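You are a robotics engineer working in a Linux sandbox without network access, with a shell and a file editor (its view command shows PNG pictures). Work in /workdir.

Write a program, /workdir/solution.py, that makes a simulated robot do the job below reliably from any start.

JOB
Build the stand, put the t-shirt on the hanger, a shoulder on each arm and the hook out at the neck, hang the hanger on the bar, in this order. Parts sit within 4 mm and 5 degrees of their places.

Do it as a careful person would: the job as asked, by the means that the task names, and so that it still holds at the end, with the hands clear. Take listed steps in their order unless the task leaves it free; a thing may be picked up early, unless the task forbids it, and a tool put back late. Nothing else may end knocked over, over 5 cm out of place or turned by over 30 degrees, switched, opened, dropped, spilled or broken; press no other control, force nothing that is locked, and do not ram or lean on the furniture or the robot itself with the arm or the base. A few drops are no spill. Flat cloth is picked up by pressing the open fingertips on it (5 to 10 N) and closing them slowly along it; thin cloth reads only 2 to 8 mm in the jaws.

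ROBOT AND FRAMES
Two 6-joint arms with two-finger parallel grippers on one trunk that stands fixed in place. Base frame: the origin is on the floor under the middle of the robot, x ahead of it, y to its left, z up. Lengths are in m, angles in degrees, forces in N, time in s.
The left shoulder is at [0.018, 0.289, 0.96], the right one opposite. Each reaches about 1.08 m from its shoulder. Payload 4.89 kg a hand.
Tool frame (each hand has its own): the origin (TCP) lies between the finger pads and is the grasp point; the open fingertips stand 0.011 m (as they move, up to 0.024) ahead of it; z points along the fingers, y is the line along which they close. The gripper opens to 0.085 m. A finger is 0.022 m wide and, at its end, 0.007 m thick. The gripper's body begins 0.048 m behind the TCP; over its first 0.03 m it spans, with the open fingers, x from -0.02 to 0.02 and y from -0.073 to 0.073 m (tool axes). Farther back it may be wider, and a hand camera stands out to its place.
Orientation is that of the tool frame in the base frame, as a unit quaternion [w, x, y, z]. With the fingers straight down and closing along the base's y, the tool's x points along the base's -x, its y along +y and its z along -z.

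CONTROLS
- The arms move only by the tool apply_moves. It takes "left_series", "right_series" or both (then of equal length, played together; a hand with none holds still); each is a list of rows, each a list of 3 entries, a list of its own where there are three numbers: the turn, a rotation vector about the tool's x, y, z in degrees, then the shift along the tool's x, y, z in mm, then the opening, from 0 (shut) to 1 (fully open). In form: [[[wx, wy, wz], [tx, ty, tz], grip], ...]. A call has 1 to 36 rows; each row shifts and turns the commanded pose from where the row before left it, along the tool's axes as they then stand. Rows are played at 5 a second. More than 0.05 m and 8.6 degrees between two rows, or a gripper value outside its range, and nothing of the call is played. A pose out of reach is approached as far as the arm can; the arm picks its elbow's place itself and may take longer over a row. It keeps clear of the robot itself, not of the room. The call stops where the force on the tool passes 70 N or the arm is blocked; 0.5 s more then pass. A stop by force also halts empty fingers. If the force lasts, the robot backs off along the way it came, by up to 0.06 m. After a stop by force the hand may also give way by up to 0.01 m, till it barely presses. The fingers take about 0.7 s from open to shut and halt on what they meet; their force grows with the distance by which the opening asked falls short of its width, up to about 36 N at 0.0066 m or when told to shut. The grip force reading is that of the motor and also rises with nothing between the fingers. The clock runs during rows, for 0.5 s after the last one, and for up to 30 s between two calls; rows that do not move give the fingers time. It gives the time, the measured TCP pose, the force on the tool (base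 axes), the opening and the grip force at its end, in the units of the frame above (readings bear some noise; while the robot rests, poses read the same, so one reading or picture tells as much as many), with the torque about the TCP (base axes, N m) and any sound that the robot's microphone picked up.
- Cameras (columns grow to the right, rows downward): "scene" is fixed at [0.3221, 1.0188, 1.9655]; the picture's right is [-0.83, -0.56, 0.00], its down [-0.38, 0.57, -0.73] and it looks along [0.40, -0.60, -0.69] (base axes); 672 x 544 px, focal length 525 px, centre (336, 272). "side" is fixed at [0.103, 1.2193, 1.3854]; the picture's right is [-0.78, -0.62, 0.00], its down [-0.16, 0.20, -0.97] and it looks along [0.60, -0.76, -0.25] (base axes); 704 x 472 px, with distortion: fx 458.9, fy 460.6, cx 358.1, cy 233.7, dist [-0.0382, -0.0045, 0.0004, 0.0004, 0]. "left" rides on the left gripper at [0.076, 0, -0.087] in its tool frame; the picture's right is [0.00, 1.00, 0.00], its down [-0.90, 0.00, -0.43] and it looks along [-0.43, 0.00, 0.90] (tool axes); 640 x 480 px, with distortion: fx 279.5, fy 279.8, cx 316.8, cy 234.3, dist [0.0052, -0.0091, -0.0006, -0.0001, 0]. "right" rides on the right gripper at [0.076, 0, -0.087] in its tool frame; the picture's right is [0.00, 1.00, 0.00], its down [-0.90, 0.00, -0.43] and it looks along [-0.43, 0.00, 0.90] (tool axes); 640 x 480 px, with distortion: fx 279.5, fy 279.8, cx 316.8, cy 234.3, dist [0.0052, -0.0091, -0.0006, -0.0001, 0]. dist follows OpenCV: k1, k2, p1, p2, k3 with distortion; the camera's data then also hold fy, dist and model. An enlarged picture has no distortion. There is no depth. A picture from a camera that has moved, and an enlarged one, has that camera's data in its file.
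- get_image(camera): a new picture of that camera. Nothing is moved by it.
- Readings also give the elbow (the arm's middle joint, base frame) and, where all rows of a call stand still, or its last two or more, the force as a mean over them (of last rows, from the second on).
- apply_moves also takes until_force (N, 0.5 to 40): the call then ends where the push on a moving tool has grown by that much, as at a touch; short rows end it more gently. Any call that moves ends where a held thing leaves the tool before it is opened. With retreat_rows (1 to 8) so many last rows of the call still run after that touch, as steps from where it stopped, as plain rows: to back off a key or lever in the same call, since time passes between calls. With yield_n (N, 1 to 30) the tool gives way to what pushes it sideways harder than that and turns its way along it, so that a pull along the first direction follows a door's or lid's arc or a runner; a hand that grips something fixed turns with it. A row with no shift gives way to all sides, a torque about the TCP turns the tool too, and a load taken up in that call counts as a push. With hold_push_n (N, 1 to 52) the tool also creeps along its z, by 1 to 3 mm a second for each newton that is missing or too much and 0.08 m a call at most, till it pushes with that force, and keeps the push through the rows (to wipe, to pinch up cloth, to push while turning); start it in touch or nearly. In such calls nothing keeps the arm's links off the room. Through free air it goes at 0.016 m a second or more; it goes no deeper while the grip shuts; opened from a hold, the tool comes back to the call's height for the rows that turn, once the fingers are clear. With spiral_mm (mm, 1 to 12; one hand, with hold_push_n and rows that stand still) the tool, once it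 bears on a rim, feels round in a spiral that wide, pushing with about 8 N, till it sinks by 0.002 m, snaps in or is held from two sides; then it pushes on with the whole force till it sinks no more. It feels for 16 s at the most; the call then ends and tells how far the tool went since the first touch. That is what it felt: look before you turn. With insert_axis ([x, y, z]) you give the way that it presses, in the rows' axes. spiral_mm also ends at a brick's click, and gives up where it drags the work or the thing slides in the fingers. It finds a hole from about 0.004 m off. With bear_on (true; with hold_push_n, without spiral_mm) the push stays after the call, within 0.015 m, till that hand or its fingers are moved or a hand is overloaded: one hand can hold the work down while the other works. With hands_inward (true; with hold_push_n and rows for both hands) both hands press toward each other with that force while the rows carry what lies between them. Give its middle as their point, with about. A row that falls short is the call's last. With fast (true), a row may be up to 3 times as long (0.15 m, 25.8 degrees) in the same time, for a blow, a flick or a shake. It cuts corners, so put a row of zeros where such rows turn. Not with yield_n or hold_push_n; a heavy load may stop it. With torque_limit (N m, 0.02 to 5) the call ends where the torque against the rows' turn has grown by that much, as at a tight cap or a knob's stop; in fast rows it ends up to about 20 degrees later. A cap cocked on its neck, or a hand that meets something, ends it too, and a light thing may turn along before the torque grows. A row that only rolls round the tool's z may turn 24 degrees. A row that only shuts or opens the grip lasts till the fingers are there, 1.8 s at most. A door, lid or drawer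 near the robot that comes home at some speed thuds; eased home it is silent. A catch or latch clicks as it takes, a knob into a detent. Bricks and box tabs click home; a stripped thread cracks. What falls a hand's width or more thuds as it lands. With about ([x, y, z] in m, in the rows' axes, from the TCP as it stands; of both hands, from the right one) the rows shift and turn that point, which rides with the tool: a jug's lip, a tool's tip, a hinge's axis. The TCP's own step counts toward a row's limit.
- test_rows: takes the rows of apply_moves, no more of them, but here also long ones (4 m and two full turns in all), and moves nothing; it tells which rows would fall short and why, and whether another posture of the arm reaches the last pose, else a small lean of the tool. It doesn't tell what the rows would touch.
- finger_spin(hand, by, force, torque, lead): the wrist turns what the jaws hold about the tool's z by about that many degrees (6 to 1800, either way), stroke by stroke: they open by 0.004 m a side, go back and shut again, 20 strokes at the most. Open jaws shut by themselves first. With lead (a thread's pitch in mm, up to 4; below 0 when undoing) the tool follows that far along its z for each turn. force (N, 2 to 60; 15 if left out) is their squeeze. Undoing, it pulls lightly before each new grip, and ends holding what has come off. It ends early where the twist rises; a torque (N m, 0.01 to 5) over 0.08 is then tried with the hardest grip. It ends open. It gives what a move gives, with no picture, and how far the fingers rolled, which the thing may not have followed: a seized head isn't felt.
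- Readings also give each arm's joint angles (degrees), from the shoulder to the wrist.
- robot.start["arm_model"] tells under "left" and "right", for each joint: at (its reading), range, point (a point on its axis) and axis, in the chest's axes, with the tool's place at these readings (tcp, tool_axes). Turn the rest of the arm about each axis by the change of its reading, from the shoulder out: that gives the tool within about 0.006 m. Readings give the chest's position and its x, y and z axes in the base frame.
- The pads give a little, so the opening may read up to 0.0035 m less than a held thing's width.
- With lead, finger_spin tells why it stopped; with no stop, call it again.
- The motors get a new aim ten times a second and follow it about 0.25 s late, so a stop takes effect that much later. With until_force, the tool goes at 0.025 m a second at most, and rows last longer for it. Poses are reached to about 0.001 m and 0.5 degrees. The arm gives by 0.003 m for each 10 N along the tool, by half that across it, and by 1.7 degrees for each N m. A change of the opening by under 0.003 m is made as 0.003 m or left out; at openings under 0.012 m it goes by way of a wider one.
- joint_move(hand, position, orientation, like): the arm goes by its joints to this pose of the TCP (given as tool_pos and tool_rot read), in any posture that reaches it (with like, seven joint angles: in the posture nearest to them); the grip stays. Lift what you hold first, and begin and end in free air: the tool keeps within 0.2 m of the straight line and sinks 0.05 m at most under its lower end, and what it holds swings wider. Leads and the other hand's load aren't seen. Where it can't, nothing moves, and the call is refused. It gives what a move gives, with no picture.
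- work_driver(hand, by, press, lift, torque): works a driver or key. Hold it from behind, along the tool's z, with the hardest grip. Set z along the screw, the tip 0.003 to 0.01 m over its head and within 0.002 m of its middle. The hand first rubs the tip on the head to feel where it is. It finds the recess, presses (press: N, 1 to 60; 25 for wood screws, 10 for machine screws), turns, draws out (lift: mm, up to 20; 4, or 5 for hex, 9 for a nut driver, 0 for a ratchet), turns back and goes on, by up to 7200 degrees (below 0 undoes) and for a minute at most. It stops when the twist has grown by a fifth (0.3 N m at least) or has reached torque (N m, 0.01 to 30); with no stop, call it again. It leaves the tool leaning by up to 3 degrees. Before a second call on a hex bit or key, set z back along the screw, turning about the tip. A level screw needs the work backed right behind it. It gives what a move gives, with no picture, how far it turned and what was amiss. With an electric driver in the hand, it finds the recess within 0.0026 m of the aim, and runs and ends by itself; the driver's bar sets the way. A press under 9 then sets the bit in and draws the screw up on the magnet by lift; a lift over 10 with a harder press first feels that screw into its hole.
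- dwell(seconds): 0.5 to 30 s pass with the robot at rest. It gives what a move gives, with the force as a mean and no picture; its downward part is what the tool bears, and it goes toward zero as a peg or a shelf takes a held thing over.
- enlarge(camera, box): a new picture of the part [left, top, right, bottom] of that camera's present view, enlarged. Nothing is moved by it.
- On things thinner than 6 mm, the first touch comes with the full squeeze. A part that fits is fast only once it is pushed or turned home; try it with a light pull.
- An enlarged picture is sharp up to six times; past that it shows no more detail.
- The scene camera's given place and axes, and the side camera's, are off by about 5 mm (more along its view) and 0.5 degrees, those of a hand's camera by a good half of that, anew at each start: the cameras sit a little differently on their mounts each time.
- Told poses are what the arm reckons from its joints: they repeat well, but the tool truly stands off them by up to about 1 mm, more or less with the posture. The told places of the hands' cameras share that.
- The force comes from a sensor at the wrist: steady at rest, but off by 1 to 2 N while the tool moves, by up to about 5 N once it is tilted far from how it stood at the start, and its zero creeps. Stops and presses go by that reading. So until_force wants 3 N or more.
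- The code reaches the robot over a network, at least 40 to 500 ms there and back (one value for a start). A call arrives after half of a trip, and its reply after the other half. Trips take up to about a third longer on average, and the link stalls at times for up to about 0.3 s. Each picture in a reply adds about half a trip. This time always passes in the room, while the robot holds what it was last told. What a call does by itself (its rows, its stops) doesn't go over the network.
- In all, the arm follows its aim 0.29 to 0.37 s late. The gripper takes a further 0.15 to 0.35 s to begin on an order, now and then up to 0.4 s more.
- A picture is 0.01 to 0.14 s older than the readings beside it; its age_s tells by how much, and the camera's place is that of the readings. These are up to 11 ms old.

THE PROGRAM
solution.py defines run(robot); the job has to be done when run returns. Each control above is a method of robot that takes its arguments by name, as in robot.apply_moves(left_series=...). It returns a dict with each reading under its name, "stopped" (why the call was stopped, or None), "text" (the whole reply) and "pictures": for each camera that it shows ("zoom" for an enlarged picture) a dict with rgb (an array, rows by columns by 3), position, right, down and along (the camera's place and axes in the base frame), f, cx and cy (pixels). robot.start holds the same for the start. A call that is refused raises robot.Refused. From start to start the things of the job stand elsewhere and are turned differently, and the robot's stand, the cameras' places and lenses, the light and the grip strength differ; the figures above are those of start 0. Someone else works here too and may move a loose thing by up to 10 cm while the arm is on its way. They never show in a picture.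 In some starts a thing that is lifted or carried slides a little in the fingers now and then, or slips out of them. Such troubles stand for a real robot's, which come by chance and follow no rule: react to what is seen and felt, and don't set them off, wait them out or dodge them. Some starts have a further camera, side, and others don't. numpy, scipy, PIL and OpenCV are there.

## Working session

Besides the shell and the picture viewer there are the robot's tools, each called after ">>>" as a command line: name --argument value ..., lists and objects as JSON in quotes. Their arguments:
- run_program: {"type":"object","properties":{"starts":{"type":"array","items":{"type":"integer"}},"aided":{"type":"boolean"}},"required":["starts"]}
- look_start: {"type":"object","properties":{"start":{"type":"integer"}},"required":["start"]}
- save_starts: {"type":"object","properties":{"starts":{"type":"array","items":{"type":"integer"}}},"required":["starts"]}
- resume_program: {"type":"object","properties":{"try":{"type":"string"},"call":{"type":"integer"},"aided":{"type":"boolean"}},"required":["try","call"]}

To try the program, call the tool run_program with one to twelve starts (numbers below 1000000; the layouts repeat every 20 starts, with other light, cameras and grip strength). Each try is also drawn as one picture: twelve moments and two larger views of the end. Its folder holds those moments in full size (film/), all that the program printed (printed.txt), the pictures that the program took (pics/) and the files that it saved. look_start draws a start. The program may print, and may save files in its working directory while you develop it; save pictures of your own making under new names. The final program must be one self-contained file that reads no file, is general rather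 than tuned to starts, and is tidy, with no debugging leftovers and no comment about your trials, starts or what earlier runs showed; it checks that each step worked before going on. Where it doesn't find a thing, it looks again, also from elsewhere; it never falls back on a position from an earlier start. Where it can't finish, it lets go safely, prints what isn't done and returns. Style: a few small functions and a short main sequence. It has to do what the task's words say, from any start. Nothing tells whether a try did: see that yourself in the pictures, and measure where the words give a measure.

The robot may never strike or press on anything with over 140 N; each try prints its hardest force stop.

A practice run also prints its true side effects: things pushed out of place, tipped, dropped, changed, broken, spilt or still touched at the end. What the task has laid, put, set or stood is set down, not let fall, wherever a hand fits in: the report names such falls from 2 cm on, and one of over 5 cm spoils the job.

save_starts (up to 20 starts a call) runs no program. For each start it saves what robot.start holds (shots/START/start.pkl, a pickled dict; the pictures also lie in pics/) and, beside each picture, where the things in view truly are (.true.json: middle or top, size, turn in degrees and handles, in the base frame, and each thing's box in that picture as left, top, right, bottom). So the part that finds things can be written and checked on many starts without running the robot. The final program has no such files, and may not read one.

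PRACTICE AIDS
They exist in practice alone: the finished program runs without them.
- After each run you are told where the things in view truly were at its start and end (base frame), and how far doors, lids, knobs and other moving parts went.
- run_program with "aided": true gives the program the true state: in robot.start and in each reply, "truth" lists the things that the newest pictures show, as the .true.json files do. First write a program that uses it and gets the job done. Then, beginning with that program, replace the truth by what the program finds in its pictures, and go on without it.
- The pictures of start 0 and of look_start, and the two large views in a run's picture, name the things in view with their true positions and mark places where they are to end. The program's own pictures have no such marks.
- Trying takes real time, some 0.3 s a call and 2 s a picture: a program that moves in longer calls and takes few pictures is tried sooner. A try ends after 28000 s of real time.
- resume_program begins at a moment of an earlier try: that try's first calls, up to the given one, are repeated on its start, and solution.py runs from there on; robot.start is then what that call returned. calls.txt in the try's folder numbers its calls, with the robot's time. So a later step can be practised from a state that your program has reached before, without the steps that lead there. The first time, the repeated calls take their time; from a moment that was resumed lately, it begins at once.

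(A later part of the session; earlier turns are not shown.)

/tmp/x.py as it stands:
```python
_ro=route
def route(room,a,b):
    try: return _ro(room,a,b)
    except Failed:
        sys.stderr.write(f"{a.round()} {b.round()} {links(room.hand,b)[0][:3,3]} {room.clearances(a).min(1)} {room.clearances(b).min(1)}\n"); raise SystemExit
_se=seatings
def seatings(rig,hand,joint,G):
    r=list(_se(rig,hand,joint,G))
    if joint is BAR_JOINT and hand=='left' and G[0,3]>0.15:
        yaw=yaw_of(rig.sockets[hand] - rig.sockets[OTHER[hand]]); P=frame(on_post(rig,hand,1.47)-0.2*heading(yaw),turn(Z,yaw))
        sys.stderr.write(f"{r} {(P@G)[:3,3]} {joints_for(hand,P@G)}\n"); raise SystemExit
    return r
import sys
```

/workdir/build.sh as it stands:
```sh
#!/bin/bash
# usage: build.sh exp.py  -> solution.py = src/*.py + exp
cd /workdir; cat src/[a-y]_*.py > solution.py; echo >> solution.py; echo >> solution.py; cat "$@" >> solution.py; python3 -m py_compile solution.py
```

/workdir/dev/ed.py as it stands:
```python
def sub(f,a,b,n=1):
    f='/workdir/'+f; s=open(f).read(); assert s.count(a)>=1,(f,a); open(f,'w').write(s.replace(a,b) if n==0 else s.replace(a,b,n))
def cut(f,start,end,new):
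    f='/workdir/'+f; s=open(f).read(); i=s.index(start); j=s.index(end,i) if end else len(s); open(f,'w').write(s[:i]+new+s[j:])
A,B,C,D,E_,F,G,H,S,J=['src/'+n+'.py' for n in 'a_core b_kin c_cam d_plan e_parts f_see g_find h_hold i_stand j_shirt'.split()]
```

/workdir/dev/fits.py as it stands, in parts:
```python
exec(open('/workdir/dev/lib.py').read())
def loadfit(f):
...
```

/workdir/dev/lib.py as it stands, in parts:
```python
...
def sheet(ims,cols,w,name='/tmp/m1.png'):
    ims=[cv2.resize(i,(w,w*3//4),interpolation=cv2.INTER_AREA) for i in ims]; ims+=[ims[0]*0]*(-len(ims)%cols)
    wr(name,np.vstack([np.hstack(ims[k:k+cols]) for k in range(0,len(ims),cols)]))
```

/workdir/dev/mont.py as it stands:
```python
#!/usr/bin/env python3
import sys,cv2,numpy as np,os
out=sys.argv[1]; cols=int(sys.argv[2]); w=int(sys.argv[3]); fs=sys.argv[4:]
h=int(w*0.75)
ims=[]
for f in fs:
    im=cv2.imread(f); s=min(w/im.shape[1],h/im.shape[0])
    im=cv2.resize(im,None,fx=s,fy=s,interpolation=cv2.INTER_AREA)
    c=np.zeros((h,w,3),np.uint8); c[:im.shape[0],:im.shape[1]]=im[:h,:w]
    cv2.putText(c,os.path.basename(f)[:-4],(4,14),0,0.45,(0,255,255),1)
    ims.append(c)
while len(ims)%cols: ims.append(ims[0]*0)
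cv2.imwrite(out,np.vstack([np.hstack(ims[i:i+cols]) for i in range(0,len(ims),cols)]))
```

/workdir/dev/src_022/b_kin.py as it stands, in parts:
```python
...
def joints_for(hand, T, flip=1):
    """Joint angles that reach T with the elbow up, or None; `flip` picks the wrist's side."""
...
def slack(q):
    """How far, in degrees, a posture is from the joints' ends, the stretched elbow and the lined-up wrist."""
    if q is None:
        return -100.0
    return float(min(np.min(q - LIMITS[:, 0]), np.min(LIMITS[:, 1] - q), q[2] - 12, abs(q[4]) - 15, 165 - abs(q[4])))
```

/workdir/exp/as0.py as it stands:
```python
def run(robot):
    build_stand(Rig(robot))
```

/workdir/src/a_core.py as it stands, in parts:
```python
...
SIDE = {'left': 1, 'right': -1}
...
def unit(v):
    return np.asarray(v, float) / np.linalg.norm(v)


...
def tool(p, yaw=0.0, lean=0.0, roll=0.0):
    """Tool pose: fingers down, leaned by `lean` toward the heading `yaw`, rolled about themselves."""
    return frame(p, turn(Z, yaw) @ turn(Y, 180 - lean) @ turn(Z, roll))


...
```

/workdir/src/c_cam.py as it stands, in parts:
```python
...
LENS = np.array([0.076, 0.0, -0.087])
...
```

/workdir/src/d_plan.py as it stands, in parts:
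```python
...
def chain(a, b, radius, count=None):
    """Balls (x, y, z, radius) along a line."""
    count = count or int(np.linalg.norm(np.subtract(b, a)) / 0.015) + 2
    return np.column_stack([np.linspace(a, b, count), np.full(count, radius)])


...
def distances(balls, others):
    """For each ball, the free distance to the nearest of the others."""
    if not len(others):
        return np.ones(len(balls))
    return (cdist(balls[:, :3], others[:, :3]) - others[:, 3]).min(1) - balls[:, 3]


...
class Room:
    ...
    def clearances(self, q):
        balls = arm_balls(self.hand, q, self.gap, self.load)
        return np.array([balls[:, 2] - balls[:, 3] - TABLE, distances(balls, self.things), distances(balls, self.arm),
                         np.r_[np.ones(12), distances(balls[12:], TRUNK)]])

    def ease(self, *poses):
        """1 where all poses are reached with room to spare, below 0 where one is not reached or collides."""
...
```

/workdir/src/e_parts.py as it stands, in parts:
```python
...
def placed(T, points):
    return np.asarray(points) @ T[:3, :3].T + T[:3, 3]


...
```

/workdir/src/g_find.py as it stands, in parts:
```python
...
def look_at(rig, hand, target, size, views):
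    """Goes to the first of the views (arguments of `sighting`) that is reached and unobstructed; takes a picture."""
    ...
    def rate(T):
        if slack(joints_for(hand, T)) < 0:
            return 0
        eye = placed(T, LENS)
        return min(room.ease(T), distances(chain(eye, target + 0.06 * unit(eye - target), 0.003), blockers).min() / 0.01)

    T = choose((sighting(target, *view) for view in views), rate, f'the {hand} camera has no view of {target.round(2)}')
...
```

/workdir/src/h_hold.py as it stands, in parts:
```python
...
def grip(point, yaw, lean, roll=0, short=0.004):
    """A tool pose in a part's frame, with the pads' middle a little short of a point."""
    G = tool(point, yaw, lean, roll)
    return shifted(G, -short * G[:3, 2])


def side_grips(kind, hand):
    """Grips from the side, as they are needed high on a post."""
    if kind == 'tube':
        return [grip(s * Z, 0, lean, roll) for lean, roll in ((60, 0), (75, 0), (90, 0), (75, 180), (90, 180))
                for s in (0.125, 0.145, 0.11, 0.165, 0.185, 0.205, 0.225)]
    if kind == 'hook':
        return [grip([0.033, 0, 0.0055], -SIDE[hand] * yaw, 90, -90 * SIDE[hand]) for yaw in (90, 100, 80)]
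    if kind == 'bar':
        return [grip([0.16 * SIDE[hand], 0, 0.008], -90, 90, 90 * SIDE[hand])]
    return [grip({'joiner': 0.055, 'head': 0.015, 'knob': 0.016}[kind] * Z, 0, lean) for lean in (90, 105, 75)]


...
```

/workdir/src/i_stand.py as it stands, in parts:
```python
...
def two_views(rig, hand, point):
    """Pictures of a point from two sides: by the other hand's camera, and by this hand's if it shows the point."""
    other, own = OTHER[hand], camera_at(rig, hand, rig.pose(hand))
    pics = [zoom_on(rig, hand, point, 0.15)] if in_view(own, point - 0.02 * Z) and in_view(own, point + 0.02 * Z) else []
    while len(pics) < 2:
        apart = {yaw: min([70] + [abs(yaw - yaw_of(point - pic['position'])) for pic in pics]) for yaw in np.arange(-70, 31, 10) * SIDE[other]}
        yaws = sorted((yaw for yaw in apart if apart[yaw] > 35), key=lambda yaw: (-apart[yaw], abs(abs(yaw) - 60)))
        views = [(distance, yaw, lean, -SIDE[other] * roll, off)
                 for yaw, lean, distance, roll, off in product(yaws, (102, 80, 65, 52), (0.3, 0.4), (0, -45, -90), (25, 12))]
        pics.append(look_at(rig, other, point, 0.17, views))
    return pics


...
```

```bash
cd /workdir && python3 - <<'E'
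exec(open('/workdir/dev/ed.py').read())
sub(H,"return [grip([0.16 * SIDE[hand], 0, 0.008], -90, 90, 90 * SIDE[hand])]","return [grip([0.16, 0, 0.008], yaw, 90, 90) for yaw in (-100, -110, -120)]")
sub(G,"""        if slack(joints_for(hand, T)) < 0:
            return 0
        eye = placed(T, LENS)
        return min(room.ease(T), distances(chain(eye, target + 0.06 * unit(eye - target), 0.003), blockers).min() / 0.01)
""","""        if slack(q := joints_for(hand, T)) < 0:
            return 0
        eye = placed(T, LENS)
        sight = chain(eye, target + 0.06 * unit(eye - target), 0.003)
        return min(room.ease(T), room.clearances(q)[1:3].min() / 0.05, distances(sight, blockers).min() / 0.01)
""")
sub(S,"min([70] + [abs","min([60] + [abs")
sub(S,"np.arange(-70, 31, 10)","np.arange(-70, 21, 10)")
E
./build.sh exp/as0.py && (python3 dev/fake.py 0 1 2 3 4 5 6 7 8 9 > /tmp/o1 2>&1 & python3 dev/fake.py 10 11 12 13 14 15 16 17 18 19 > /tmp/o2 2>&1; wait); cat /tmp/o1 /tmp/o2 | sed 's/[a-z][a-z][LR][0-9]*\/[0-9]*r* //g' | cut -c1-330
```

```text
0 ok 656.2 calls 260 cpu 4 v60^10/20^10 v-60^10/-10^10 v-9^37/60^-12 v22^37/-60^-12 v60^-12/0^-12 v-60^-12/10^-12 v20^9/70^-12 v-30^9/-70^-12 v-9^-29/60^-12 v22^-29/-60^-12 v-39^11/60^-12 v60^-12/-20^-12 v-9^-26/60^-12 v22^-26/-60^-12 
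1 ok 676.3 calls 269 cpu 6 v60^10/-10^10 v-60^10/-20^10 v-28^37/60^-12 v2^37/-60^-12 v60^-12/-20^-12 v-60^-12/-10^-12 v25^9/70^-12 v-25^9/-70^-12 v-28^-29/60^-12 v2^-29/-60^-12 v-34^11/70^-12 v60^10/-20^-12 v-28^-26/60^-12 v2^-26/-60^-12 
2 ok 678.2 calls 268 cpu 4 v60^10/0^10 v-60^10/-20^10 v-20^37/60^-12 v10^37/-60^-12 v60^-12/-10^-12 v-60^-12/0^-12 v25^9/70^-12 v-25^9/-70^-12 v-20^-29/60^-12 v10^-29/-60^-12 v-34^11/70^-12 v60^-12/-20^-12 v-20^-26/60^-12 v10^-26/-60^-12 
3 v60^10/0^10 v-60^10/-20^10 v-14^37/60^-12 v17^37/-60^-12 v60^-12/-10^-12 v-60^-12/10^-12 the right camera has no view of [0.82 0.23 1.42]; trying again
the right camera has no view of [0.82 0.23 1.42]; trying again
the right camera has no view of [0.82 0.23 1.42]; trying again
the right camera has no view of [0.82 0.23 1.42]; trying again

run:1400 > build_stand:1328 > persist:1320 > persist:1316 > mount:1239 > enter:1227 > compare:1149 > two_views:45 > two_views:1142 > look_at:753 > choose:86 Failed('the right camera has no view of [0.82 0.23 1.42]')
4 ok 678.1 calls 277 cpu 4 v60^10/10^10 v-60^10/-20^10 v-11^37/60^-12 v18^37/-60^-12 v60^-12/-10^-12 v-60^-12/10^-12 RELAY v26^9/70^-12 v-24^9/-70^-12 v-11^-29/60^-12 v18^-29/-60^-12 v-33^11/70^-12 v60^-12/-20^-12 v-11^-26/60^-12 v18^-10/-60^-12 
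5 ok 652.6 calls 266 cpu 5 v60^10/10^10 v-60^10/-20^10 v-16^37/60^-12 v13^37/-60^-12 v60^-12/-10^-12 v-60^-12/10^-12 v32^9/70^-12 v-18^9/-70^-12 v-16^-29/60^-12 v13^-29/-60^-12 v-27^11/70^-12 v60^-12/-20^-12 v-16^-26/60^-12 v13^-26/-60^-12 
6 ok 666.6 calls 266 cpu 4 v60^10/-0^10 v-60^10/-20^10 v-18^37/60^-12 v10^37/-60^-12 v60^-12/-20^-12 v-60^-12/-0^-12 v30^9/70^-12 v-20^9/-70^-12 v-18^-29/60^-12 v10^-29/-60^-12 v-29^11/70^-12 v60^-12/-20^-12 v-18^-26/60^-12 v10^-26/-60^-12 
7 ok 688.1 calls 267 cpu 4 v60^10/0^10 v-60^10/-20^10 v-20^37/60^-12 v9^37/-60^-12 v60^-12/-20^-12 v-60^-12/0^-12 v24^9/70^-12 v-26^9/-70^-12 v-20^-29/60^-12 v9^-29/-60^-12 v-35^11/70^-12 v60^-12/-20^-12 v-20^-26/60^-12 v9^-26/-60^-12 
8 ok 667.1 calls 267 cpu 4 v60^10/-0^10 v-60^10/-20^10 v-17^37/60^-12 v12^37/-60^-12 v60^-12/-10^-12 v-60^-12/10^-12 v23^9/70^-12 v-27^9/-70^-12 v-17^-29/60^-12 v12^-29/-60^-12 v-36^11/70^-12 v60^-12/-20^-12 v-17^-26/60^-12 v12^-26/-60^-12 
9 ok 659.0 calls 266 cpu 4 v60^10/-0^10 v-60^10/-20^10 v-18^37/60^-12 v11^37/-60^-12 v60^-12/-10^-12 v-60^-12/10^-12 v28^9/70^-12 v-22^9/-70^-12 v-18^-29/60^-12 v11^-29/-60^-12 v-31^11/70^-12 v60^-12/-20^-12 v-18^-26/60^-12 v11^-26/-60^-12 
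10 ok 657.7 calls 265 cpu 4 v60^10/10^10 v-60^10/-20^10 v-17^37/60^-12 v12^37/-60^-12 v60^-12/-10^-12 v-60^-12/10^-12 v21^9/70^-12 v-29^9/-70^-12 v-17^-29/60^-12 v12^-29/-60^-12 v-38^11/60^-12 v60^-12/-20^-12 v-17^-26/60^-12 v12^-26/-60^-12 
11 ok 639.0 calls 258 cpu 4 v60^10/10^10 v-60^10/-20^10 v-17^37/60^-12 v13^37/-60^-12 v60^-12/-10^-12 v-60^-12/10^-12 v31^9/70^-12 v-19^9/-70^-12 v-17^-29/60^-12 v13^-29/-60^-12 v-28^11/70^-12 v60^-12/-20^-12 v-17^-10/60^-12 v13^-26/-60^-12 
12 ok 649.7 calls 265 cpu 4 v60^10/10^10 v-60^10/-20^10 v-15^37/60^-12 v15^37/-60^-12 v60^-12/-10^-12 v-60^-12/10^-12 v29^9/70^-12 v-21^9/-70^-12 v-15^-29/60^-12 v15^-29/-60^-12 v-30^11/70^-12 v60^-12/-20^-12 v-15^-26/60^-12 v15^-26/-60^-12 
13 ok 666.0 calls 266 cpu 5 v60^10/0^10 v-60^10/0^10 v-18^37/60^-12 v10^37/-60^-12 v60^-12/-20^-12 v-60^-12/0^-12 v24^9/70^-12 v-26^9/-70^-12 v-18^-29/60^-12 v10^-29/-60^-12 v-35^11/70^-12 v60^-12/-20^-12 v-18^-26/60^-12 v10^-26/-60^-12 
14 the right arm has no free way; trying again
the right arm has no free way; trying again
the right arm has no free way; trying again
the right arm has no free way; trying again

run:1400 > build_stand:1328 > persist:1320 > persist:1316 > mount:1239 > enter:1227 > compare:1149 > two_views:45 > two_views:1142 > look_at:754 > travel:439 > route:430 Failed('the right arm has no free way')
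15 ok 653.0 calls 266 cpu 4 v60^10/10^10 v-60^10/-20^10 v-16^37/60^-12 v12^37/-60^-12 v60^-12/-10^-12 v-60^-12/10^-12 v26^9/70^-12 v-24^9/-70^-12 v-16^-29/60^-12 v12^-29/-60^-12 v-33^11/70^-12 v60^-12/-20^-12 v-16^-26/60^-12 v12^-26/-60^-12 
16 ok 642.2 calls 258 cpu 4 v60^10/0^10 v-60^10/-20^10 v-14^37/60^-12 v15^37/-60^-12 v60^-12/-10^-12 v-60^-12/10^-12 v27^9/70^-12 v-23^9/-70^-12 v-14^-29/60^-12 v15^-29/-60^-12 v-32^11/70^-12 v60^-12/-20^-12 v-14^-26/60^-12 v15^-26/-60^-12 
17 ok 660.7 calls 267 cpu 4 v60^10/10^10 v-60^10/-20^10 v-16^37/60^-12 v13^37/-60^-12 v60^-12/-10^-12 v-60^-12/10^-12 v24^9/70^-12 v-26^9/-70^-12 v-16^-29/60^-12 v13^-29/-60^-12 v-35^11/70^-12 v60^-12/-20^-12 v-16^-26/60^-12 v13^-26/-60^-12 
18 ok 646.1 calls 265 cpu 4 v60^10/0^10 v-60^10/-20^10 v-18^37/60^-12 v11^37/-60^-12 v60^-12/-10^-12 v-60^-12/10^-12 v28^9/70^-12 v-22^9/-70^-12 v-18^-29/60^-12 v11^-29/-60^-12 v-31^11/70^-12 v60^-12/-20^-12 v-18^-26/60^-12 v11^-26/-60^-12 
19 ok 674.6 calls 266 cpu 6 v60^10/10^10 v-60^10/-0^10 v-18^37/60^-12 v10^37/-60^-12 v60^-12/-10^-12 v-60^-12/-0^-12 v24^9/70^-12 v-26^9/-70^-12 v-18^-29/60^-12 v10^-29/-60^-12 v-35^11/70^-12 v60^-12/-20^-12 v-18^-26/60^-12 v10^-10/-60^-12 
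```

```bash
cd /workdir && python3 - <<'E'
exec(open('/workdir/dev/ed.py').read())
sub(S,"apart[yaw] > 35","apart[yaw] > 24")
E
sed -i 's/^_se=seatings/_se=seatings; _x=seatings/' /tmp/x.py; echo "seatings=_x" >> /tmp/x.py; ./build.sh exp/as0.py /tmp/x.py && for n in 14 3; do python3 dev/fake.py $n 2>&1 | sed 's/[a-z][a-z][LR][0-9]*\/[0-9]*r* //g'| cut -c1-400; done
```

```text
[ 19.  61.  68. 176.  58. -26.] [ 57.  75.  36. 136. 150.  10.] [0.627 0.305 0.866] [0.094 0.042 0.155 0.343] [0.099 0.061 0.039 0.141]
3 ok 643.4 calls 260 cpu 4 v60^10/0^10 v-60^10/-20^10 v-14^37/60^-12 v17^37/-60^-12 v60^-12/-10^-12 v-60^-12/10^-12 v36^9/70^-12 v-14^9/-70^-12 v-14^-29/60^-12 v17^-29/-60^-12 v-23^11/70^10 v60^-12/-20^-12 v-14^-26/60^-12 v17^-26/-60^10 
```

```bash
cd /workdir && python3 - <<'E'
exec(open('/workdir/dev/ed.py').read())
cut(S,"    while len(pics) < 2:","    return pics\n",'''
    def likeness(way):
        return max([0.62] + [tool(point, *way)[:3, 2] @ unit(point - pic['position']) for pic in pics])

    while len(pics) < 2:
        ways = sorted(product(np.array([60, 70, 50, 40, 30, 20, 10]) * SIDE[hand], (102, 80, 65, 52)), key=likeness)
        views = [(distance, *way, SIDE[hand] * roll, off)
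                 for way in ways if likeness(way) < 0.9 for distance, roll, off in product((0.3, 0.4), (0, 45, 90), (25, 12))]
        pics.append(look_at(rig, other, point, 0.17, views))
''')
E
grep -n "SIDE\[hand\] \* roll" dev/src_022/i_stand.py; sed -i 's/(distance, \*way, SIDE\[hand\] \* roll, off)/(distance, *way, SIDE[other] * roll, off)/' src/i_stand.py
./build.sh exp/as0.py && (python3 dev/fake.py 0 1 2 3 4 5 6 7 8 9 > /tmp/o1 2>&1 & python3 dev/fake.py 10 11 12 13 14 15 16 17 18 19 > /tmp/o2 2>&1; wait); cat /tmp/o1 /tmp/o2 | sed 's/[a-z][a-z][LR][0-9]*\/[0-9]*r* //g' | cut -c1-230 | awk 'NR%3==0 || !/ ok /'
```

```text
121:    return [(distance, along + SIDE[OTHER[hand]] * yaw, lean, -SIDE[hand] * roll, off)
2 ok 674.4 calls 268 cpu 4 v60^10/10^10 v-60^10/-20^10 v-20^37/60^-12 v10^37/-60^-12 v60^-12/40^38 v-60^-12/-40^38 v25^9/70^-12 v-25^9/-70^-12 v-20^-29/60^-12 v10^-29/-60^-12 v-34^11/70^-12 v60^-12/40^38 v-20^-26/60^-12 v10^-26/-6
5 ok 648.0 calls 266 cpu 5 v60^10/10^10 v-60^10/-20^10 v-16^37/60^-12 v13^37/-60^-12 v60^-12/40^38 v-60^-12/-40^38 v32^9/70^-12 v-18^9/-70^-12 v-16^-29/60^-12 v13^-29/-60^-12 v-27^11/70^-12 v60^-12/20^25 v-16^-26/60^-12 v13^-26/-6
8 ok 661.5 calls 267 cpu 4 v60^10/10^10 v-60^10/-20^10 v-17^37/60^-12 v12^37/-60^-12 v60^-12/40^38 v-60^-12/-40^38 v23^9/70^-12 v-27^9/-70^-12 v-17^-29/60^-12 v12^-29/-60^-12 v-36^11/70^-12 v60^-12/40^38 v-17^-26/60^-12 v12^-26/-6
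11 ok 637.8 calls 258 cpu 4 v60^10/10^10 v-60^10/-20^10 v-17^37/60^-12 v13^37/-60^-12 v60^-12/40^38 v-60^-12/-40^38 v31^9/70^-12 v-19^9/-70^-12 v-17^-29/60^-12 v13^-29/-60^-12 v-28^11/70^-12 v60^-12/20^25 v-17^-10/60^-12 v13^-26/-
14 ok 654.8 calls 260 cpu 4 v60^10/10^10 v-60^10/-10^10 v-9^37/60^-12 v20^37/-60^-12 v60^-12/40^38 v-60^-12/-40^38 v22^9/70^-12 v-28^9/-70^-12 v-9^-29/60^-12 v20^-29/-60^-12 v-37^11/70^-12 v60^-12/20^25 v-9^-26/60^-12 v20^-26/-60^
17 ok 657.1 calls 267 cpu 4 v60^10/10^10 v-60^10/-20^10 v-16^37/60^-12 v13^37/-60^-12 v60^-12/40^38 v-60^-12/-40^38 v24^9/70^-12 v-26^9/-70^-12 v-16^-29/60^-12 v13^-29/-60^-12 v-35^11/70^-12 v60^-12/40^38 v-16^-26/60^-12 v13^-26/-
```

```bash
cd /workdir && cat exp/sh12.py; sed -n 1,125p exp/common.py | grep -n "def " ; ls runs/017_start11 runs/017_start5 | head -70
```

```text
NOSE=np.array([-0.166,-0.080]); TIP1=(0.184,-0.080)
def ring_way(rho):
    way=[[(-0.06,-0.126,45),(-0.11,-0.122,28)],[(-0.155,-0.080-rho+0.002,5)]]
    for d in (-25,-50,-75,-100):
        m=heading(d+90)[:2]; p=NOSE-rho*m-0.005*heading(d)[:2]
        way.append([(p[0],p[1],max(d,-90))])
    way.append([(-0.19,-0.035,-90),(-0.15,-0.012,-90)]); way.append([(-0.085,0.02,-75)])
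    return way
def run(robot):
    rig=Rig(robot)
    n=layout(rig)
    #          kind az slide depth  a      b     rho
    kind,az,slide,deep,pa,pb,rho={
      0:('A',-90,0.035,0.010,0,-45,0.042), 11:('A',-90,0.035,0.010,-30,-20,0.047), 14:('A',-80,0.05,0.008,-15,-45,0.042), 15:('A',-90,0.02,0.012,-30,-45,0.047),
      16:('A',-80,0.04,0.006,-15,-10,0.040), 1:('A',-70,0.045,0.008,-30,-45,0.047), 3:('A',-100,0.035,0.008,0,-20,0.042),
      13:('T',-90,0.035,0.010,0.06,0.745,0.042), 18:('T',-80,0.02,0.010,0.075,0.75,0.047), 10:('T',-90,0.045,0.008,0.075,0.755,0.042),
      5:('T',-80,0.03,0.010,0.05,0.743,0.047), 12:('T',-70,0.035,0.008,0.09,0.76,0.042)}[n]
    log=open('log.txt','w')
    def note(m):
        s=shirt(rig); log.write(f"t={rig.now['clock']} {m} gaps {rig.gap('left')} {rig.gap('right')} F {rig.force('left')} {rig.force('right')} T {rig.now['left_torque']} neck {s['neck']} {[(t['yaw'],t['tilt']) for t in truth(rig,'hanger')]}\n"); log.flush()
    base=truth(rig,'rail base')[0]['centre']; edge=EDGE[n]; y0=base[1]+0.01
    H0=hanger_frame(truth(rig,'hanger')[0]); p=np.array(shirt(rig)['corners'][0])
    if kind=='T': clear_table(rig,edge,y0)
    C=np.array([0.63,0.24,1.40]); F=heading(45); L=heading(135); roll=-150-(az+90)+180
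    N=np.array([0.62,0.18,1.10]); T=tool([p[0],p[1],0.85],135)
    mv(rig,left=[tool([0.6,0.4,1.05],67),T],right=[tool([0.55,-0.1,1.15],30,45),tool(N-0.15*F,45,90)],grips={'left':0.6,'right':1})
    mv(rig,left=shifted(T,-0.106*Z)); rig.jaws('left',0,1)
    mv(rig,left=[shifted(T,0.15*Z),tool(C+[0,0.12,0],45,8),tool(C,-20,15,roll)],rest=6)
    rig.picture('right')
    d=wrap(az-yaw_of(np.array(shirt(rig)['neck'])-C-[0.002,0.008,0])); roll-=d
    mv(rig,left=tool(C,-20,15,roll),swing=4,rest=5)
    save('a',rig.picture('right')); note(f'a roll {roll}')
    N=np.array(shirt(rig)['neck']); along=unit(-0.45*L-0.89*Z); out=np.cross(along,F); out*=np.sign(out@-L)
    G=N+deep*F
    mv(rig,right=[tool(G-0.09*F,45,90,-25),tool(G-0.05*F,45,90,-25)],grips={'right':0.27}); save('b',rig.picture('right'))
    G2=G+slide*along+0.012*out-0.1*slide*F
    mv(rig,right=[tool(G,45,90,-25),tool(G+0.012*out,45,90,-25),tool(G2,45,90,-25)],step=0.015); save('c',rig.picture('right'))
    rig.jaws('right',0,1); save('d',rig.picture('right')); note('grasp')
    if rig.gap('right')<0.0007: return
    span=np.linalg.norm(C-G2)-0.012
    GH=stem_grasp(H0); TH=H0@GH
    def fetch():
        mv(rig,left=[shifted(TH,[-0.12,0,0.2]),shifted(TH,0.05*Z)],grips={'left':0.35})
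        mv(rig,left=TH,step=0.025); rig.jaws('left',0,1)
    def snap(name,M,size=0.6):
        save(name,rig.picture('right')); save(name+'l',rig.picture('left')); save(name+'s',zoom_on(rig,'scene',M,size))
        if 'side' in robot.start['pictures'] and kind=='A': save(name+'t',zoom_on(rig,'side',M,size))
        note(name)
    def both(TL,TR,**a):
        s=rig.move(left=TL,right=TR,**a)
        log.write(f"   {s} off L {rig.pose('left')[:3,3]-TL[-1][:3,3]} R {rig.pose('right')[:3,3]-TR[-1][:3,3]}\n")
        return s
    if kind=='A':
        P=np.array([0.47,-0.04,1.26]); TR=tool(P,45,pa,90)
        mv(rig,left=[tool([0.68,0.26,1.33],-20,15,roll),tool(P+0.26*F+0.03*L-0.1*Z,-20,15,0)],right=[tool([0.54,0.05,1.17],45,50,30),tool(P,45,15,90)])
        rig.jaws('left',0.6,1)
        mv(rig,left=tool([0.72,0.35,1.2],-10,10),right=TR)
        fetch()
        FLIP=np.diag([-1.0,1,-1,1])
        def hanger(point,uv,al):
            u=F*np.cos(np.radians(al))+Z*np.sin(np.radians(al)); v=-F*np.sin(np.radians(al))+Z*np.cos(np.radians(al))
            return frame(np.array(point)-uv[0]*u-uv[1]*v,np.column_stack([u,v,np.cross(u,v)]))@FLIP@GH
        zt=TR[:3,2]; m=np.cross(zt,L); m*=np.sign(m@F)
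        al=-155+pa*0.5; dd=-90+pa-al
        def nose(y,z): return hanger(P+y*m+z*zt,(0.166,-0.080),al)
        mv(rig,left=[shifted(TH,0.05*Z),tool([0.78,0.4,1.05],-20,45,-60),nose(0.12,0.04)])
        M=P+0.08*F-0.1*Z
        mv(rig,left=nose(0.036,0.016),step=0.03); snap('e',M)
        mv(rig,left=[nose(0.031,0.032),nose(0.02,0.045),nose(0,0.051)],step=0.01); snap('f',M)
        vb=-0.0975-0.006-0.024*np.sin(np.radians(dd))-0.009*np.cos(np.radians(dd))
        mv(rig,left=[hanger(P,(0.12,vb),al),hanger(P,(0.07,vb),al)],step=0.02); snap('g',M)
        mv(rig,left=hanger(P,(-0.01,vb),al),step=0.02); snap('h',M)
        way=ring_way(rho); als=[-100,-75,pb-10,pb-5,pb,pb*0.6,pb*0.3,0]; was=al
        for k,(st,a1) in enumerate(zip(way,als)):
            TL,TRs=[],[]
            for i,(u,v,d) in enumerate(st):
                a=was+(a1-was)*(i+1)/len(st); TL.append(hanger(P,(u,v),a)); TRs.append(tool(P,45,90+a+d,90))
            was=a1
            s=both(TL,TRs,step=0.015,swing=7,rest=1); snap(f'i{k}',M)
            if s or rig.gap('right')<0.0007: return
            if k==2 and np.linalg.norm(rig.force('right'))<8: return
        rig.jaws('right',0.4,1)
        mv(rig,right=[shifted(rig.pose('right'),0.06*Z),tool([0.45,-0.28,1.3],45,40),tool([0.78,-0.25,1.15],95,60)],left=[shifted(rig.pose('left'),[0.01,0.02,0.0]),tool([0.58,0.15,1.35],-35,90),tool([0.58,0.2,1.35],-20,90)],rest=3)
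        snap('z',np.array([0.58,0.2,1.15]),0.9)
        return
    de=-25; S,A=heading(de),heading(de+90); h,zh=pa,pb
    sk=0.10; wide=np.sqrt(span**2-sk**2)-0.01
    Q=np.array([edge+0.06,0.02,0.72]); top=min(base[0]-0.11-Q[0],0.2)
    def lay(s,z,f):
        R=Q+s*S+(z+0.024)*Z
        return tool(Q+(s+sk*f)*S+wide*A+(0.024+max(z-sk*(1-f),0.03))*Z,-50,30,30-60*f),tool(R,de+90,20)
    W=[lay(top-0.03,0.52,0),lay(top+0.01,0.36,0),lay(top,top+0.06,0),lay(top/2,top/2+h+0.02,0.4),lay(0,h,1)]
    mv(rig,left=[tool([0.68,0.3,1.33],-30,20,roll),W[0][0]],right=[tool([0.64,0.05,1.17],60,55,-10),W[0][1]],rest=3)
    save('es',zoom_on(rig,'scene',Q+[0.1,0.1,0.3],0.9))
    mv(rig,left=[q[0] for q in W[1:]],right=[q[1] for q in W[1:]],step=0.03)
    rig.jaws('left',0.6,1)
    mv(rig,left=[shifted(W[-1][0],[-0.01,0.04,0.06]),tool([0.7,0.42,1.0],0)])
    fetch()
    def flat(s,l,a,z=zh): return flat_hanger(Q+s*S+l*A+(z-0.72)*Z,TIP1,de+a)
    M=Q+0.04*S+0.06*A+0.03*Z
    start=flat(-0.06,0.03,30)@GH
    mv(rig,left=[shifted(TH,0.05*Z),tool([0.7,0.4,0.95],50),shifted(start,[-0.02,0.08,0.08]),start]); snap('e',M)
    mv(rig,left=[flat(0.03,0.045,30)@GH,flat(0.085,0.09,45)@GH],step=0.02); snap('f',M)
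    H3,H4=flat(0.105,0.17,62),flat(0.12,0.26,75); up=0.72+h+0.024-zh
    mv(rig,left=H3@GH,right=tool(at(H3,0.03,-0.115,up*0.85),de+90,25),step=0.02); snap('g',M)
    mv(rig,left=H4@GH,right=tool(at(H4,-0.06,-0.125,0.04),de+90,30),step=0.02); snap('h',M)
    H=flat(0.14,0.26,75,0.81)
    for k,st in enumerate(ring_way(rho)):
        TRs=[tool(at(H,u,v,-0.004+0.02*(d==45)+0.025*(k>5)),min(75,de+75+d),55 if k<7 else 35) for u,v,d in st]
        s=both([H@GH]*len(st),TRs,step=0.015,swing=7,rest=1); snap(f'i{k}',M)
        if s or rig.gap('right')<0.0007: return
        if k==2 and np.linalg.norm(rig.force('right'))<8: return
    rig.jaws('right',0.4,1); T=rig.pose('left')
    mv(rig,right=[shifted(rig.pose('right'),[-0.02,-0.03,0.08]),tool([edge+0.02,y0-0.25,1.0],50,25)]); snap('y',M)
    mv(rig,left=[shifted(T,0.15*Z),tool([0.6,0.22,1.15],90,30),tool([0.6,0.22,1.3],30,70),tool([0.6,0.2,1.35],-20,90)],right=[tool([0.5,-0.25,1.0],50,45)]*2+[tool([0.6,-0.25,1.15],70,60),tool([0.78,-0.25,1.15],95,60)],rest=3)
    snap('z',np.array([0.58,0.2,1.15]),0.9)
2:def shirt(rig):
4:def stamp(rig,msg=''):
6:def tell(rig):
8:def save(name,pic):
12:def pinch(rig,hand,p,yaw,lean=0,opening=0.5):
19:def layout(rig):
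24:def mv(rig,**a):
40:def eye(cam_at,target,roll=0,up=12):
46:def take_sleeve(rig):
54:def truth(rig,name): return [t for t in rig.now['truth'] if t['name']==name]
55:def hanger_frame(t):
59:def fetch_hanger(rig,GR=GR,vh=-115):
80:def hanger_at(point,uv,f,tilt):
85:def stem_grasp(H):
90:def hang_pose(point,uv,phi,e=Y):
94:def dark_hole(pic):
101:def meet(lines):
104:def look_down(cam_at,target,yaw):
110:def clear_table(rig,edge,y0):
120:def flat_hanger(point,uv,a):
123:def at(H,u,v,n=0): return H[:3,3]+H[:3,:3]@[u,v,n]
124:def spin(T,degrees,parts=1):
runs/017_start11:
a.png
b.png
c.png
calls.txt
d.png
e.png
el.png
es.png
et.png
f.png
film.png
fl.png
fs.png
ft.png
g.png
gl.png
gs.png
gt.png
h.png
hl.png
hs.png
ht.png
i0.png
i0l.png
i0s.png
i0t.png
i1.png
i1l.png
i1s.png
i1t.png
i2.png
i2l.png
i2s.png
i2t.png
i3.png
i3l.png
i3s.png
i3t.png
i4.png
i4l.png
i4s.png
i4t.png
i5.png
i5l.png
i5s.png
i5t.png
i6.png
i6l.png
i6s.png
i6t.png
log.txt
printed.txt
solution.py

runs/017_start5:
a.png
b.png
c.png
calls.txt
d.png
e.png
el.png
es.png
f.png
film.png
fl.png
fs.png
log.txt
printed.txt
```

```bash
cd /workdir && cat dev/g.sh; cd runs/017_start11 && ../../dev/g.sh 5 400 a.png b.png c.png d.png e.png f.png g.png h.png i1.png i3.png es.png fs.png hs.png i1s.png i3s.png et.png ft.png ht.png i1t.png i3t.png && cut -c1-170 log.txt | grep -v "off L"
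```

```text
#!/bin/bash
# montage with gamma: g.sh cols width files -> /tmp/m1.png
python3 /workdir/dev/mont.py /tmp/m1.png "$@"
python3 -c "
import cv2,numpy as np
im=cv2.imread('/tmp/m1.png'); cv2.imwrite('/tmp/m1.png',(255*(im/255.)**0.6).astype(np.uint8))"
t=20.1 a roll 29.131948550254435 gaps 0.0021 0.0851 F [ 1.   1.3 -1.2] [-3.3 -0.7 -0.1] T [-0.17, 0.12, -0.04] neck [0.626, 0.183, 1.083] [(-98.0, 90)]
t=27.2 grasp gaps 0.0021 0.0018 F [ 0.2  0.9 -1.2] [-3.4 -0.3 -0.4] T [-0.14, 0.01, 0.0] neck [0.646, 0.181, 1.083] [(-98.0, 90)]
t=51.6 e gaps 0.0059 0.0018 F [-1.3  1.3 -3.6] [-0.5  0.  -2.1] T [-0.33, -0.39, -0.09] neck [0.481, -0.055, 1.239] [(45.0, 173)]
t=55.7 f gaps 0.0059 0.0018 F [ 2.1  4.8 -8.1] [-3.3 -2.8  2.2] T [-0.05, -0.58, -0.22] neck [0.479, -0.056, 1.24] [(45.0, 170)]
t=58.9 g gaps 0.0059 0.0018 F [-0.9  2.  -3.5] [-1.5 -0.3 -1.7] T [-0.24, -0.33, -0.12] neck [0.479, -0.057, 1.238] [(45.0, 172)]
t=62.2 h gaps 0.0059 0.0018 F [-1.4  2.  -2.9] [-1.1 -0.5 -1.7] T [-0.2, -0.27, -0.08] neck [0.477, -0.057, 1.238] [(45.0, 172)]
t=66.9 i0 gaps 0.0059 0.0018 F [-1.9  0.5 -1. ] [ 0.6  1.  -2.7] T [-0.35, -0.27, -0.13] neck [0.489, -0.043, 1.235] [(46.0, 103)]
t=70.5 i1 gaps 0.0059 0.0018 F [-8.  -5.   3.1] [ 6.2  6.7 -7.1] T [-0.58, -0.18, -0.15] neck [0.494, -0.036, 1.233] [(-137.0, 79)]
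t=75.5 i2 gaps 0.0063 0.0021 F [-21.4 -17.7  -6.2] [18.3 19.3  2.6] T [-0.54, -0.02, -0.17] neck [0.501, -0.028, 1.252] [(-136.0, 37)]
t=78.9 i3 gaps 0.0073 0.0038 F [-26.6 -23.   -9.9] [24.4 24.9  6.3] T [-0.64, 0.09, -0.22] neck [0.499, -0.03, 1.25] [(-135.0, 34)]
t=82.4 i4 gaps 0.0077 0.0053 F [-13.7 -10.2 -26.6] [11.9 11.8 22.4] T [-0.28, -0.25, -0.16] neck [0.494, -0.033, 1.255] [(-135.0, 37)]
t=85.5 i5 gaps 0.0088 0.0035 F [ 12.4  16.2 -25.6] [-8.7 -9.  21. ] T [0.07, -0.48, -0.1] neck [0.489, -0.039, 1.244] [(-135.0, 24)]
t=89.2 i6 gaps 0.0101 0.0024 F [-0.6  3.4 -5.7] [-2.1 -2.1  2.1] T [0.13, -0.55, -0.02] neck [0.48, -0.049, 1.232] [(-134.0, 17)]
```

View /tmp/m1.png

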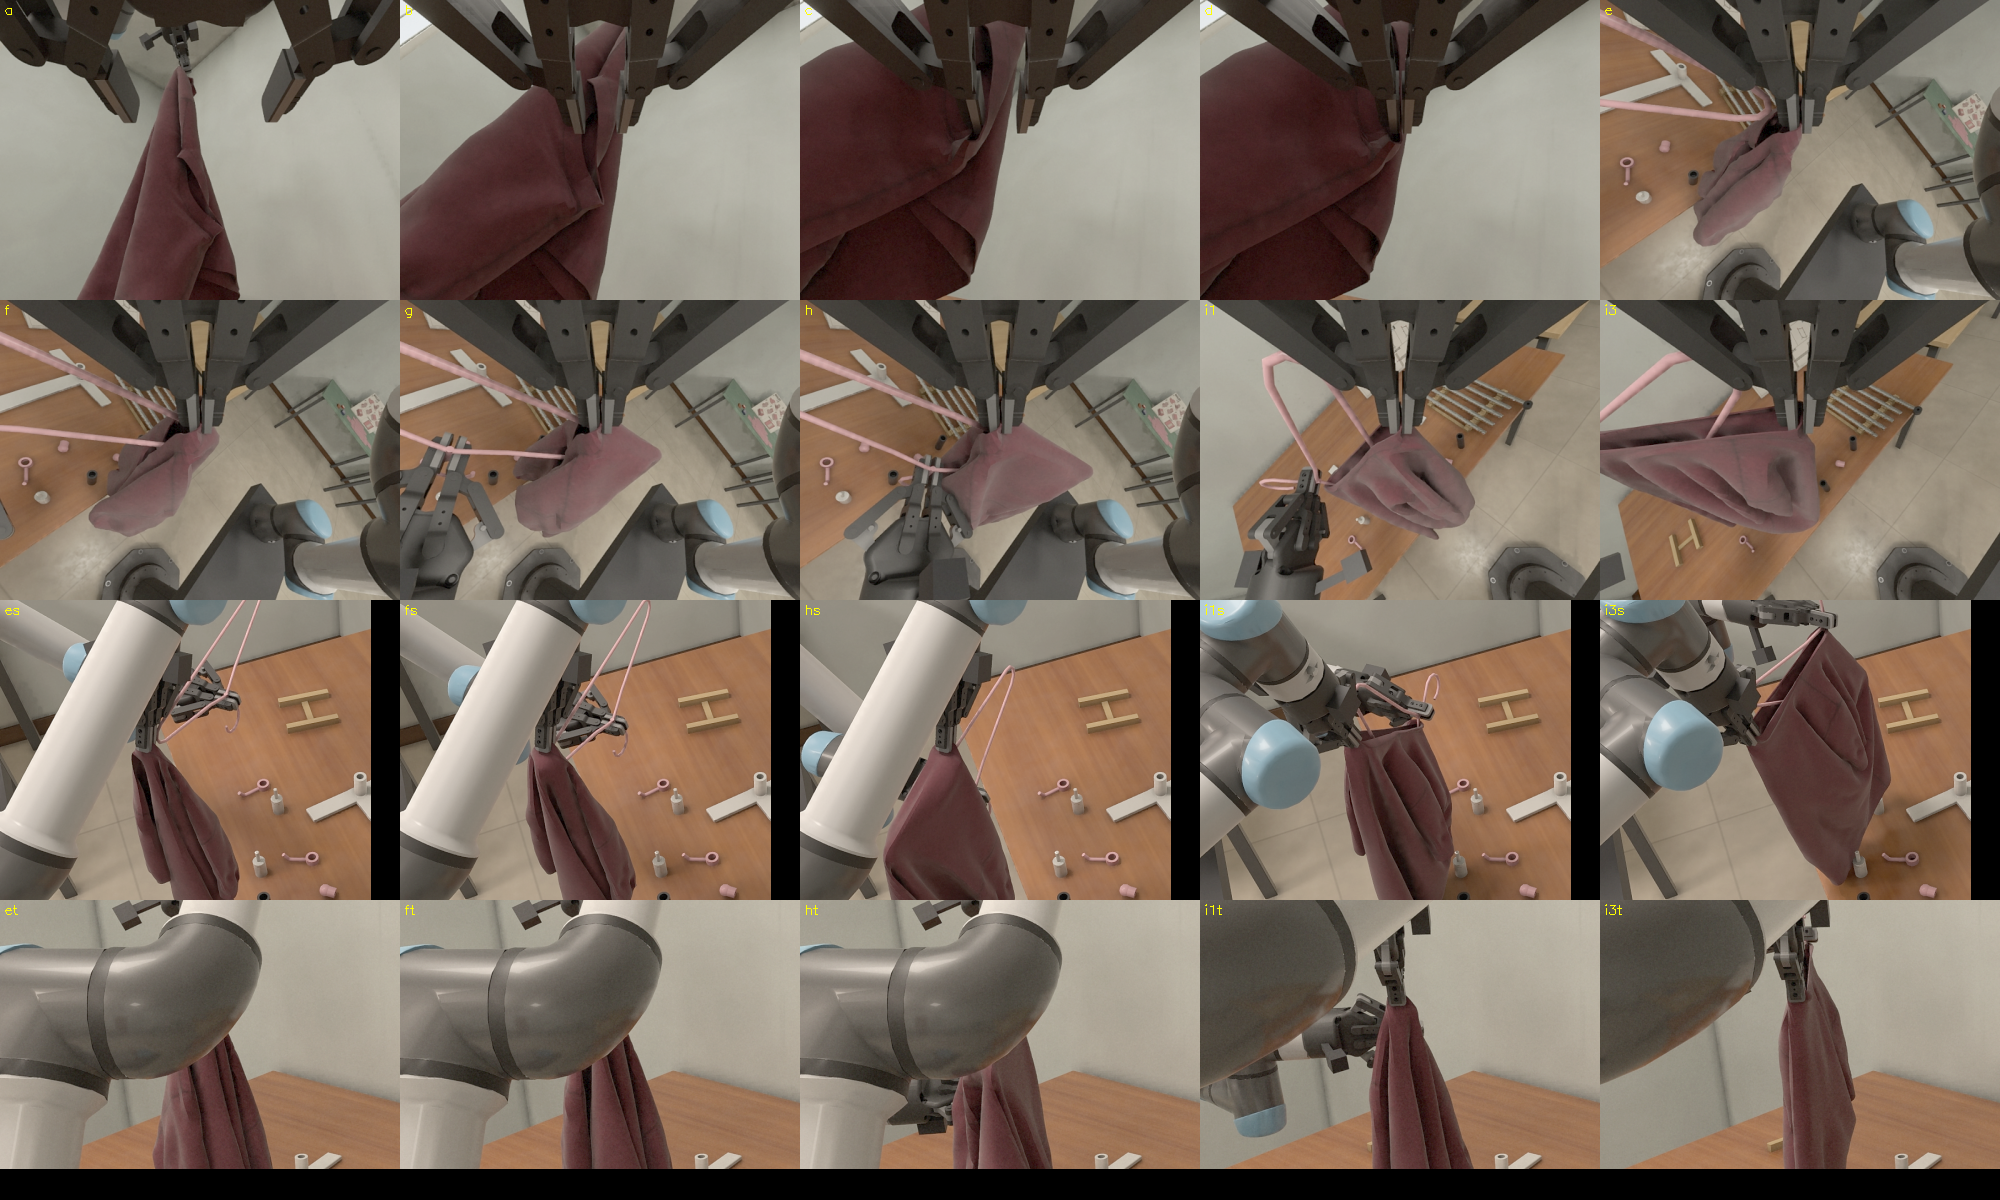

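```bash
cd /workdir/runs/017_start11 && ../../dev/g.sh 5 400 i2.png i3.png i4.png i5.png i6.png i2s.png i3s.png i4s.png i5s.png i6s.png i2l.png i3l.png i4l.png i5l.png i6l.png && echo ok
```

```text
ok
```

View /tmp/m1.png

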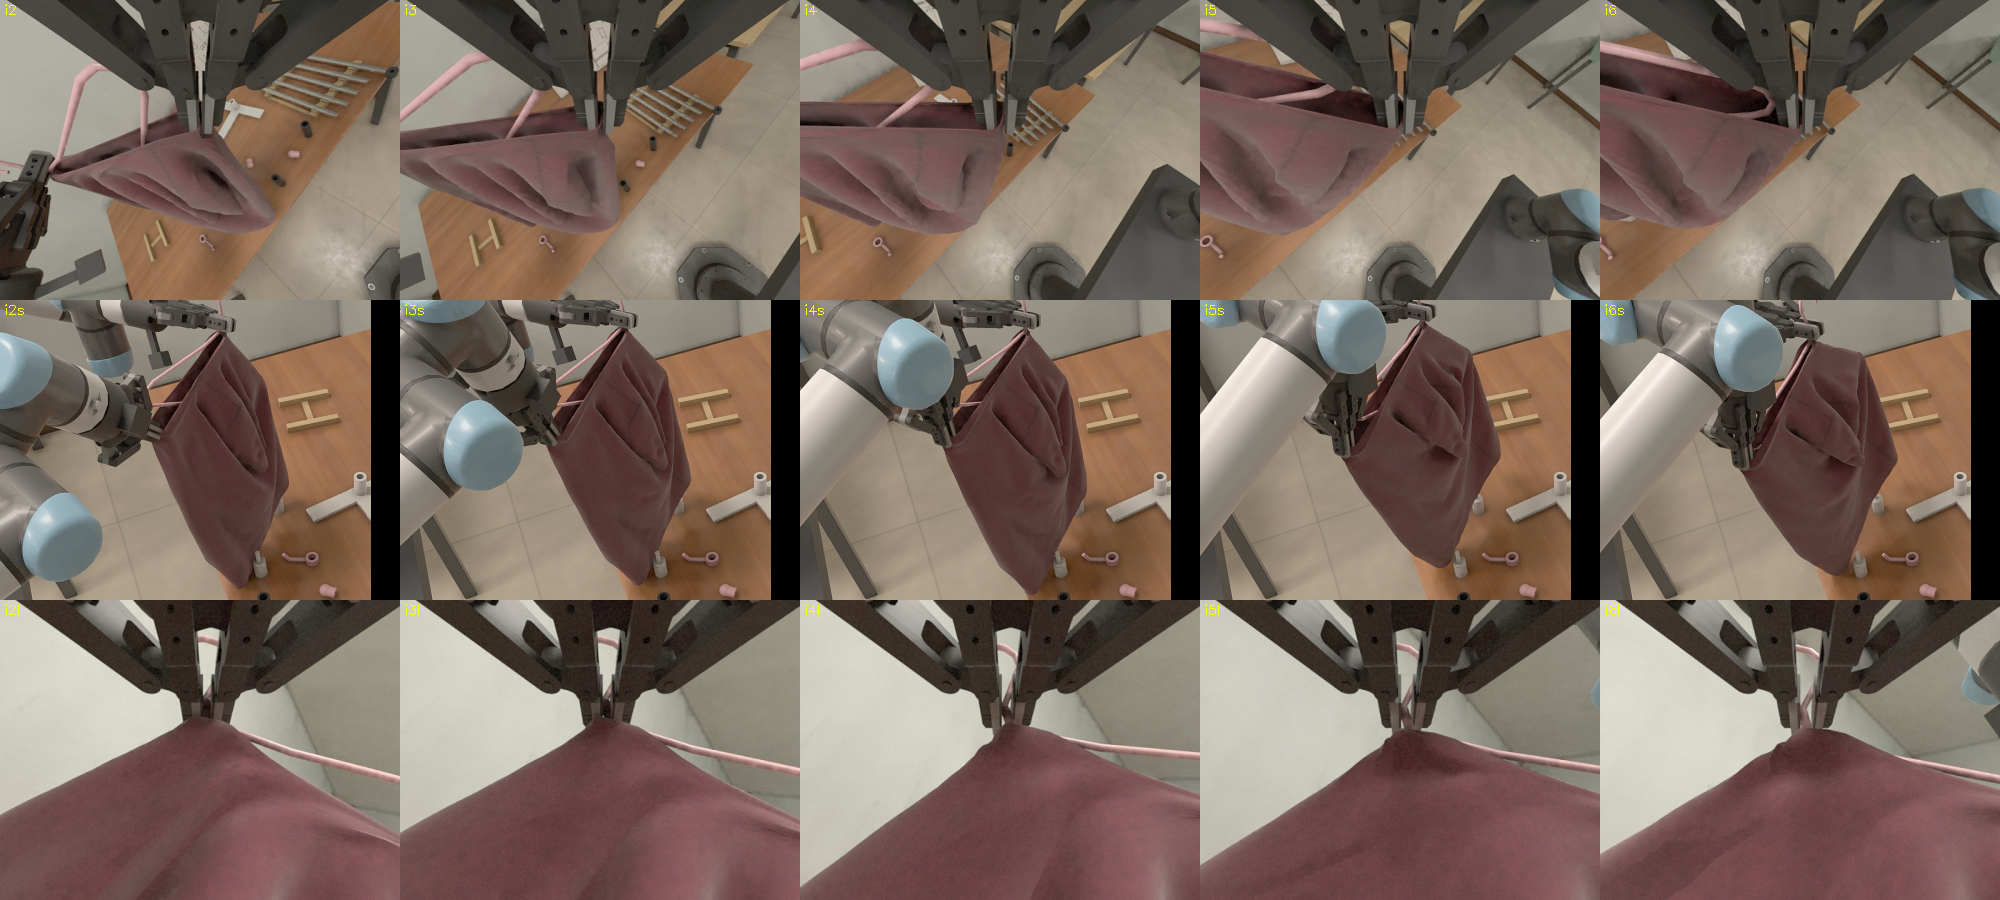

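```bash
cd /workdir && cat > /tmp/t2.py <<'E'
exec(open('/workdir/dev/lib.py').read())
ims=[]
for n in (11,14,1,16):
    for f,box in (('c',(200,110,440,290)),('d',(200,110,440,290)),('e',(170,120,430,315)),('el',(60,180,460,480))):
        im=cv2.imread(f'/workdir/runs/017_start{n}/{f}.png')[...,::-1]
        if f=='el': box=(0,0,640,480)
        im=(255*(im[box[1]:box[3],box[0]:box[2]]/255.)**0.5).astype(np.uint8); im=cv2.resize(im,(480,360),interpolation=cv2.INTER_CUBIC); cv2.putText(im,f'{n}{f}',(5,25),0,0.8,(255,255,0),2); ims.append(im)
sheet(ims,4,480)
E
python3 /tmp/t2.py && echo ok
```

```text
[ WARN:0@0.345] global loadsave.cpp:275 findDecoder imread_('/workdir/runs/017_start14/e.png'): can't open/read file: check file path/integrity
Traceback (most recent call last):
  File "/tmp/t2.py", line 5, in <module>
    im=cv2.imread(f'/workdir/runs/017_start{n}/{f}.png')[...,::-1]
       ~~~~~~~~~~~~~~~~~~~~~~~~~~~~~~~~~~~~~~~~~~~~~~~~~^^^^^^^^^^
TypeError: 'NoneType' object is not subscriptable
```

```bash
cd /workdir && sed -i 's/for n in (11,14,1,16)/for n in (11,1,16)/' /tmp/t2.py && python3 /tmp/t2.py && echo ok
```

```text
ok
```

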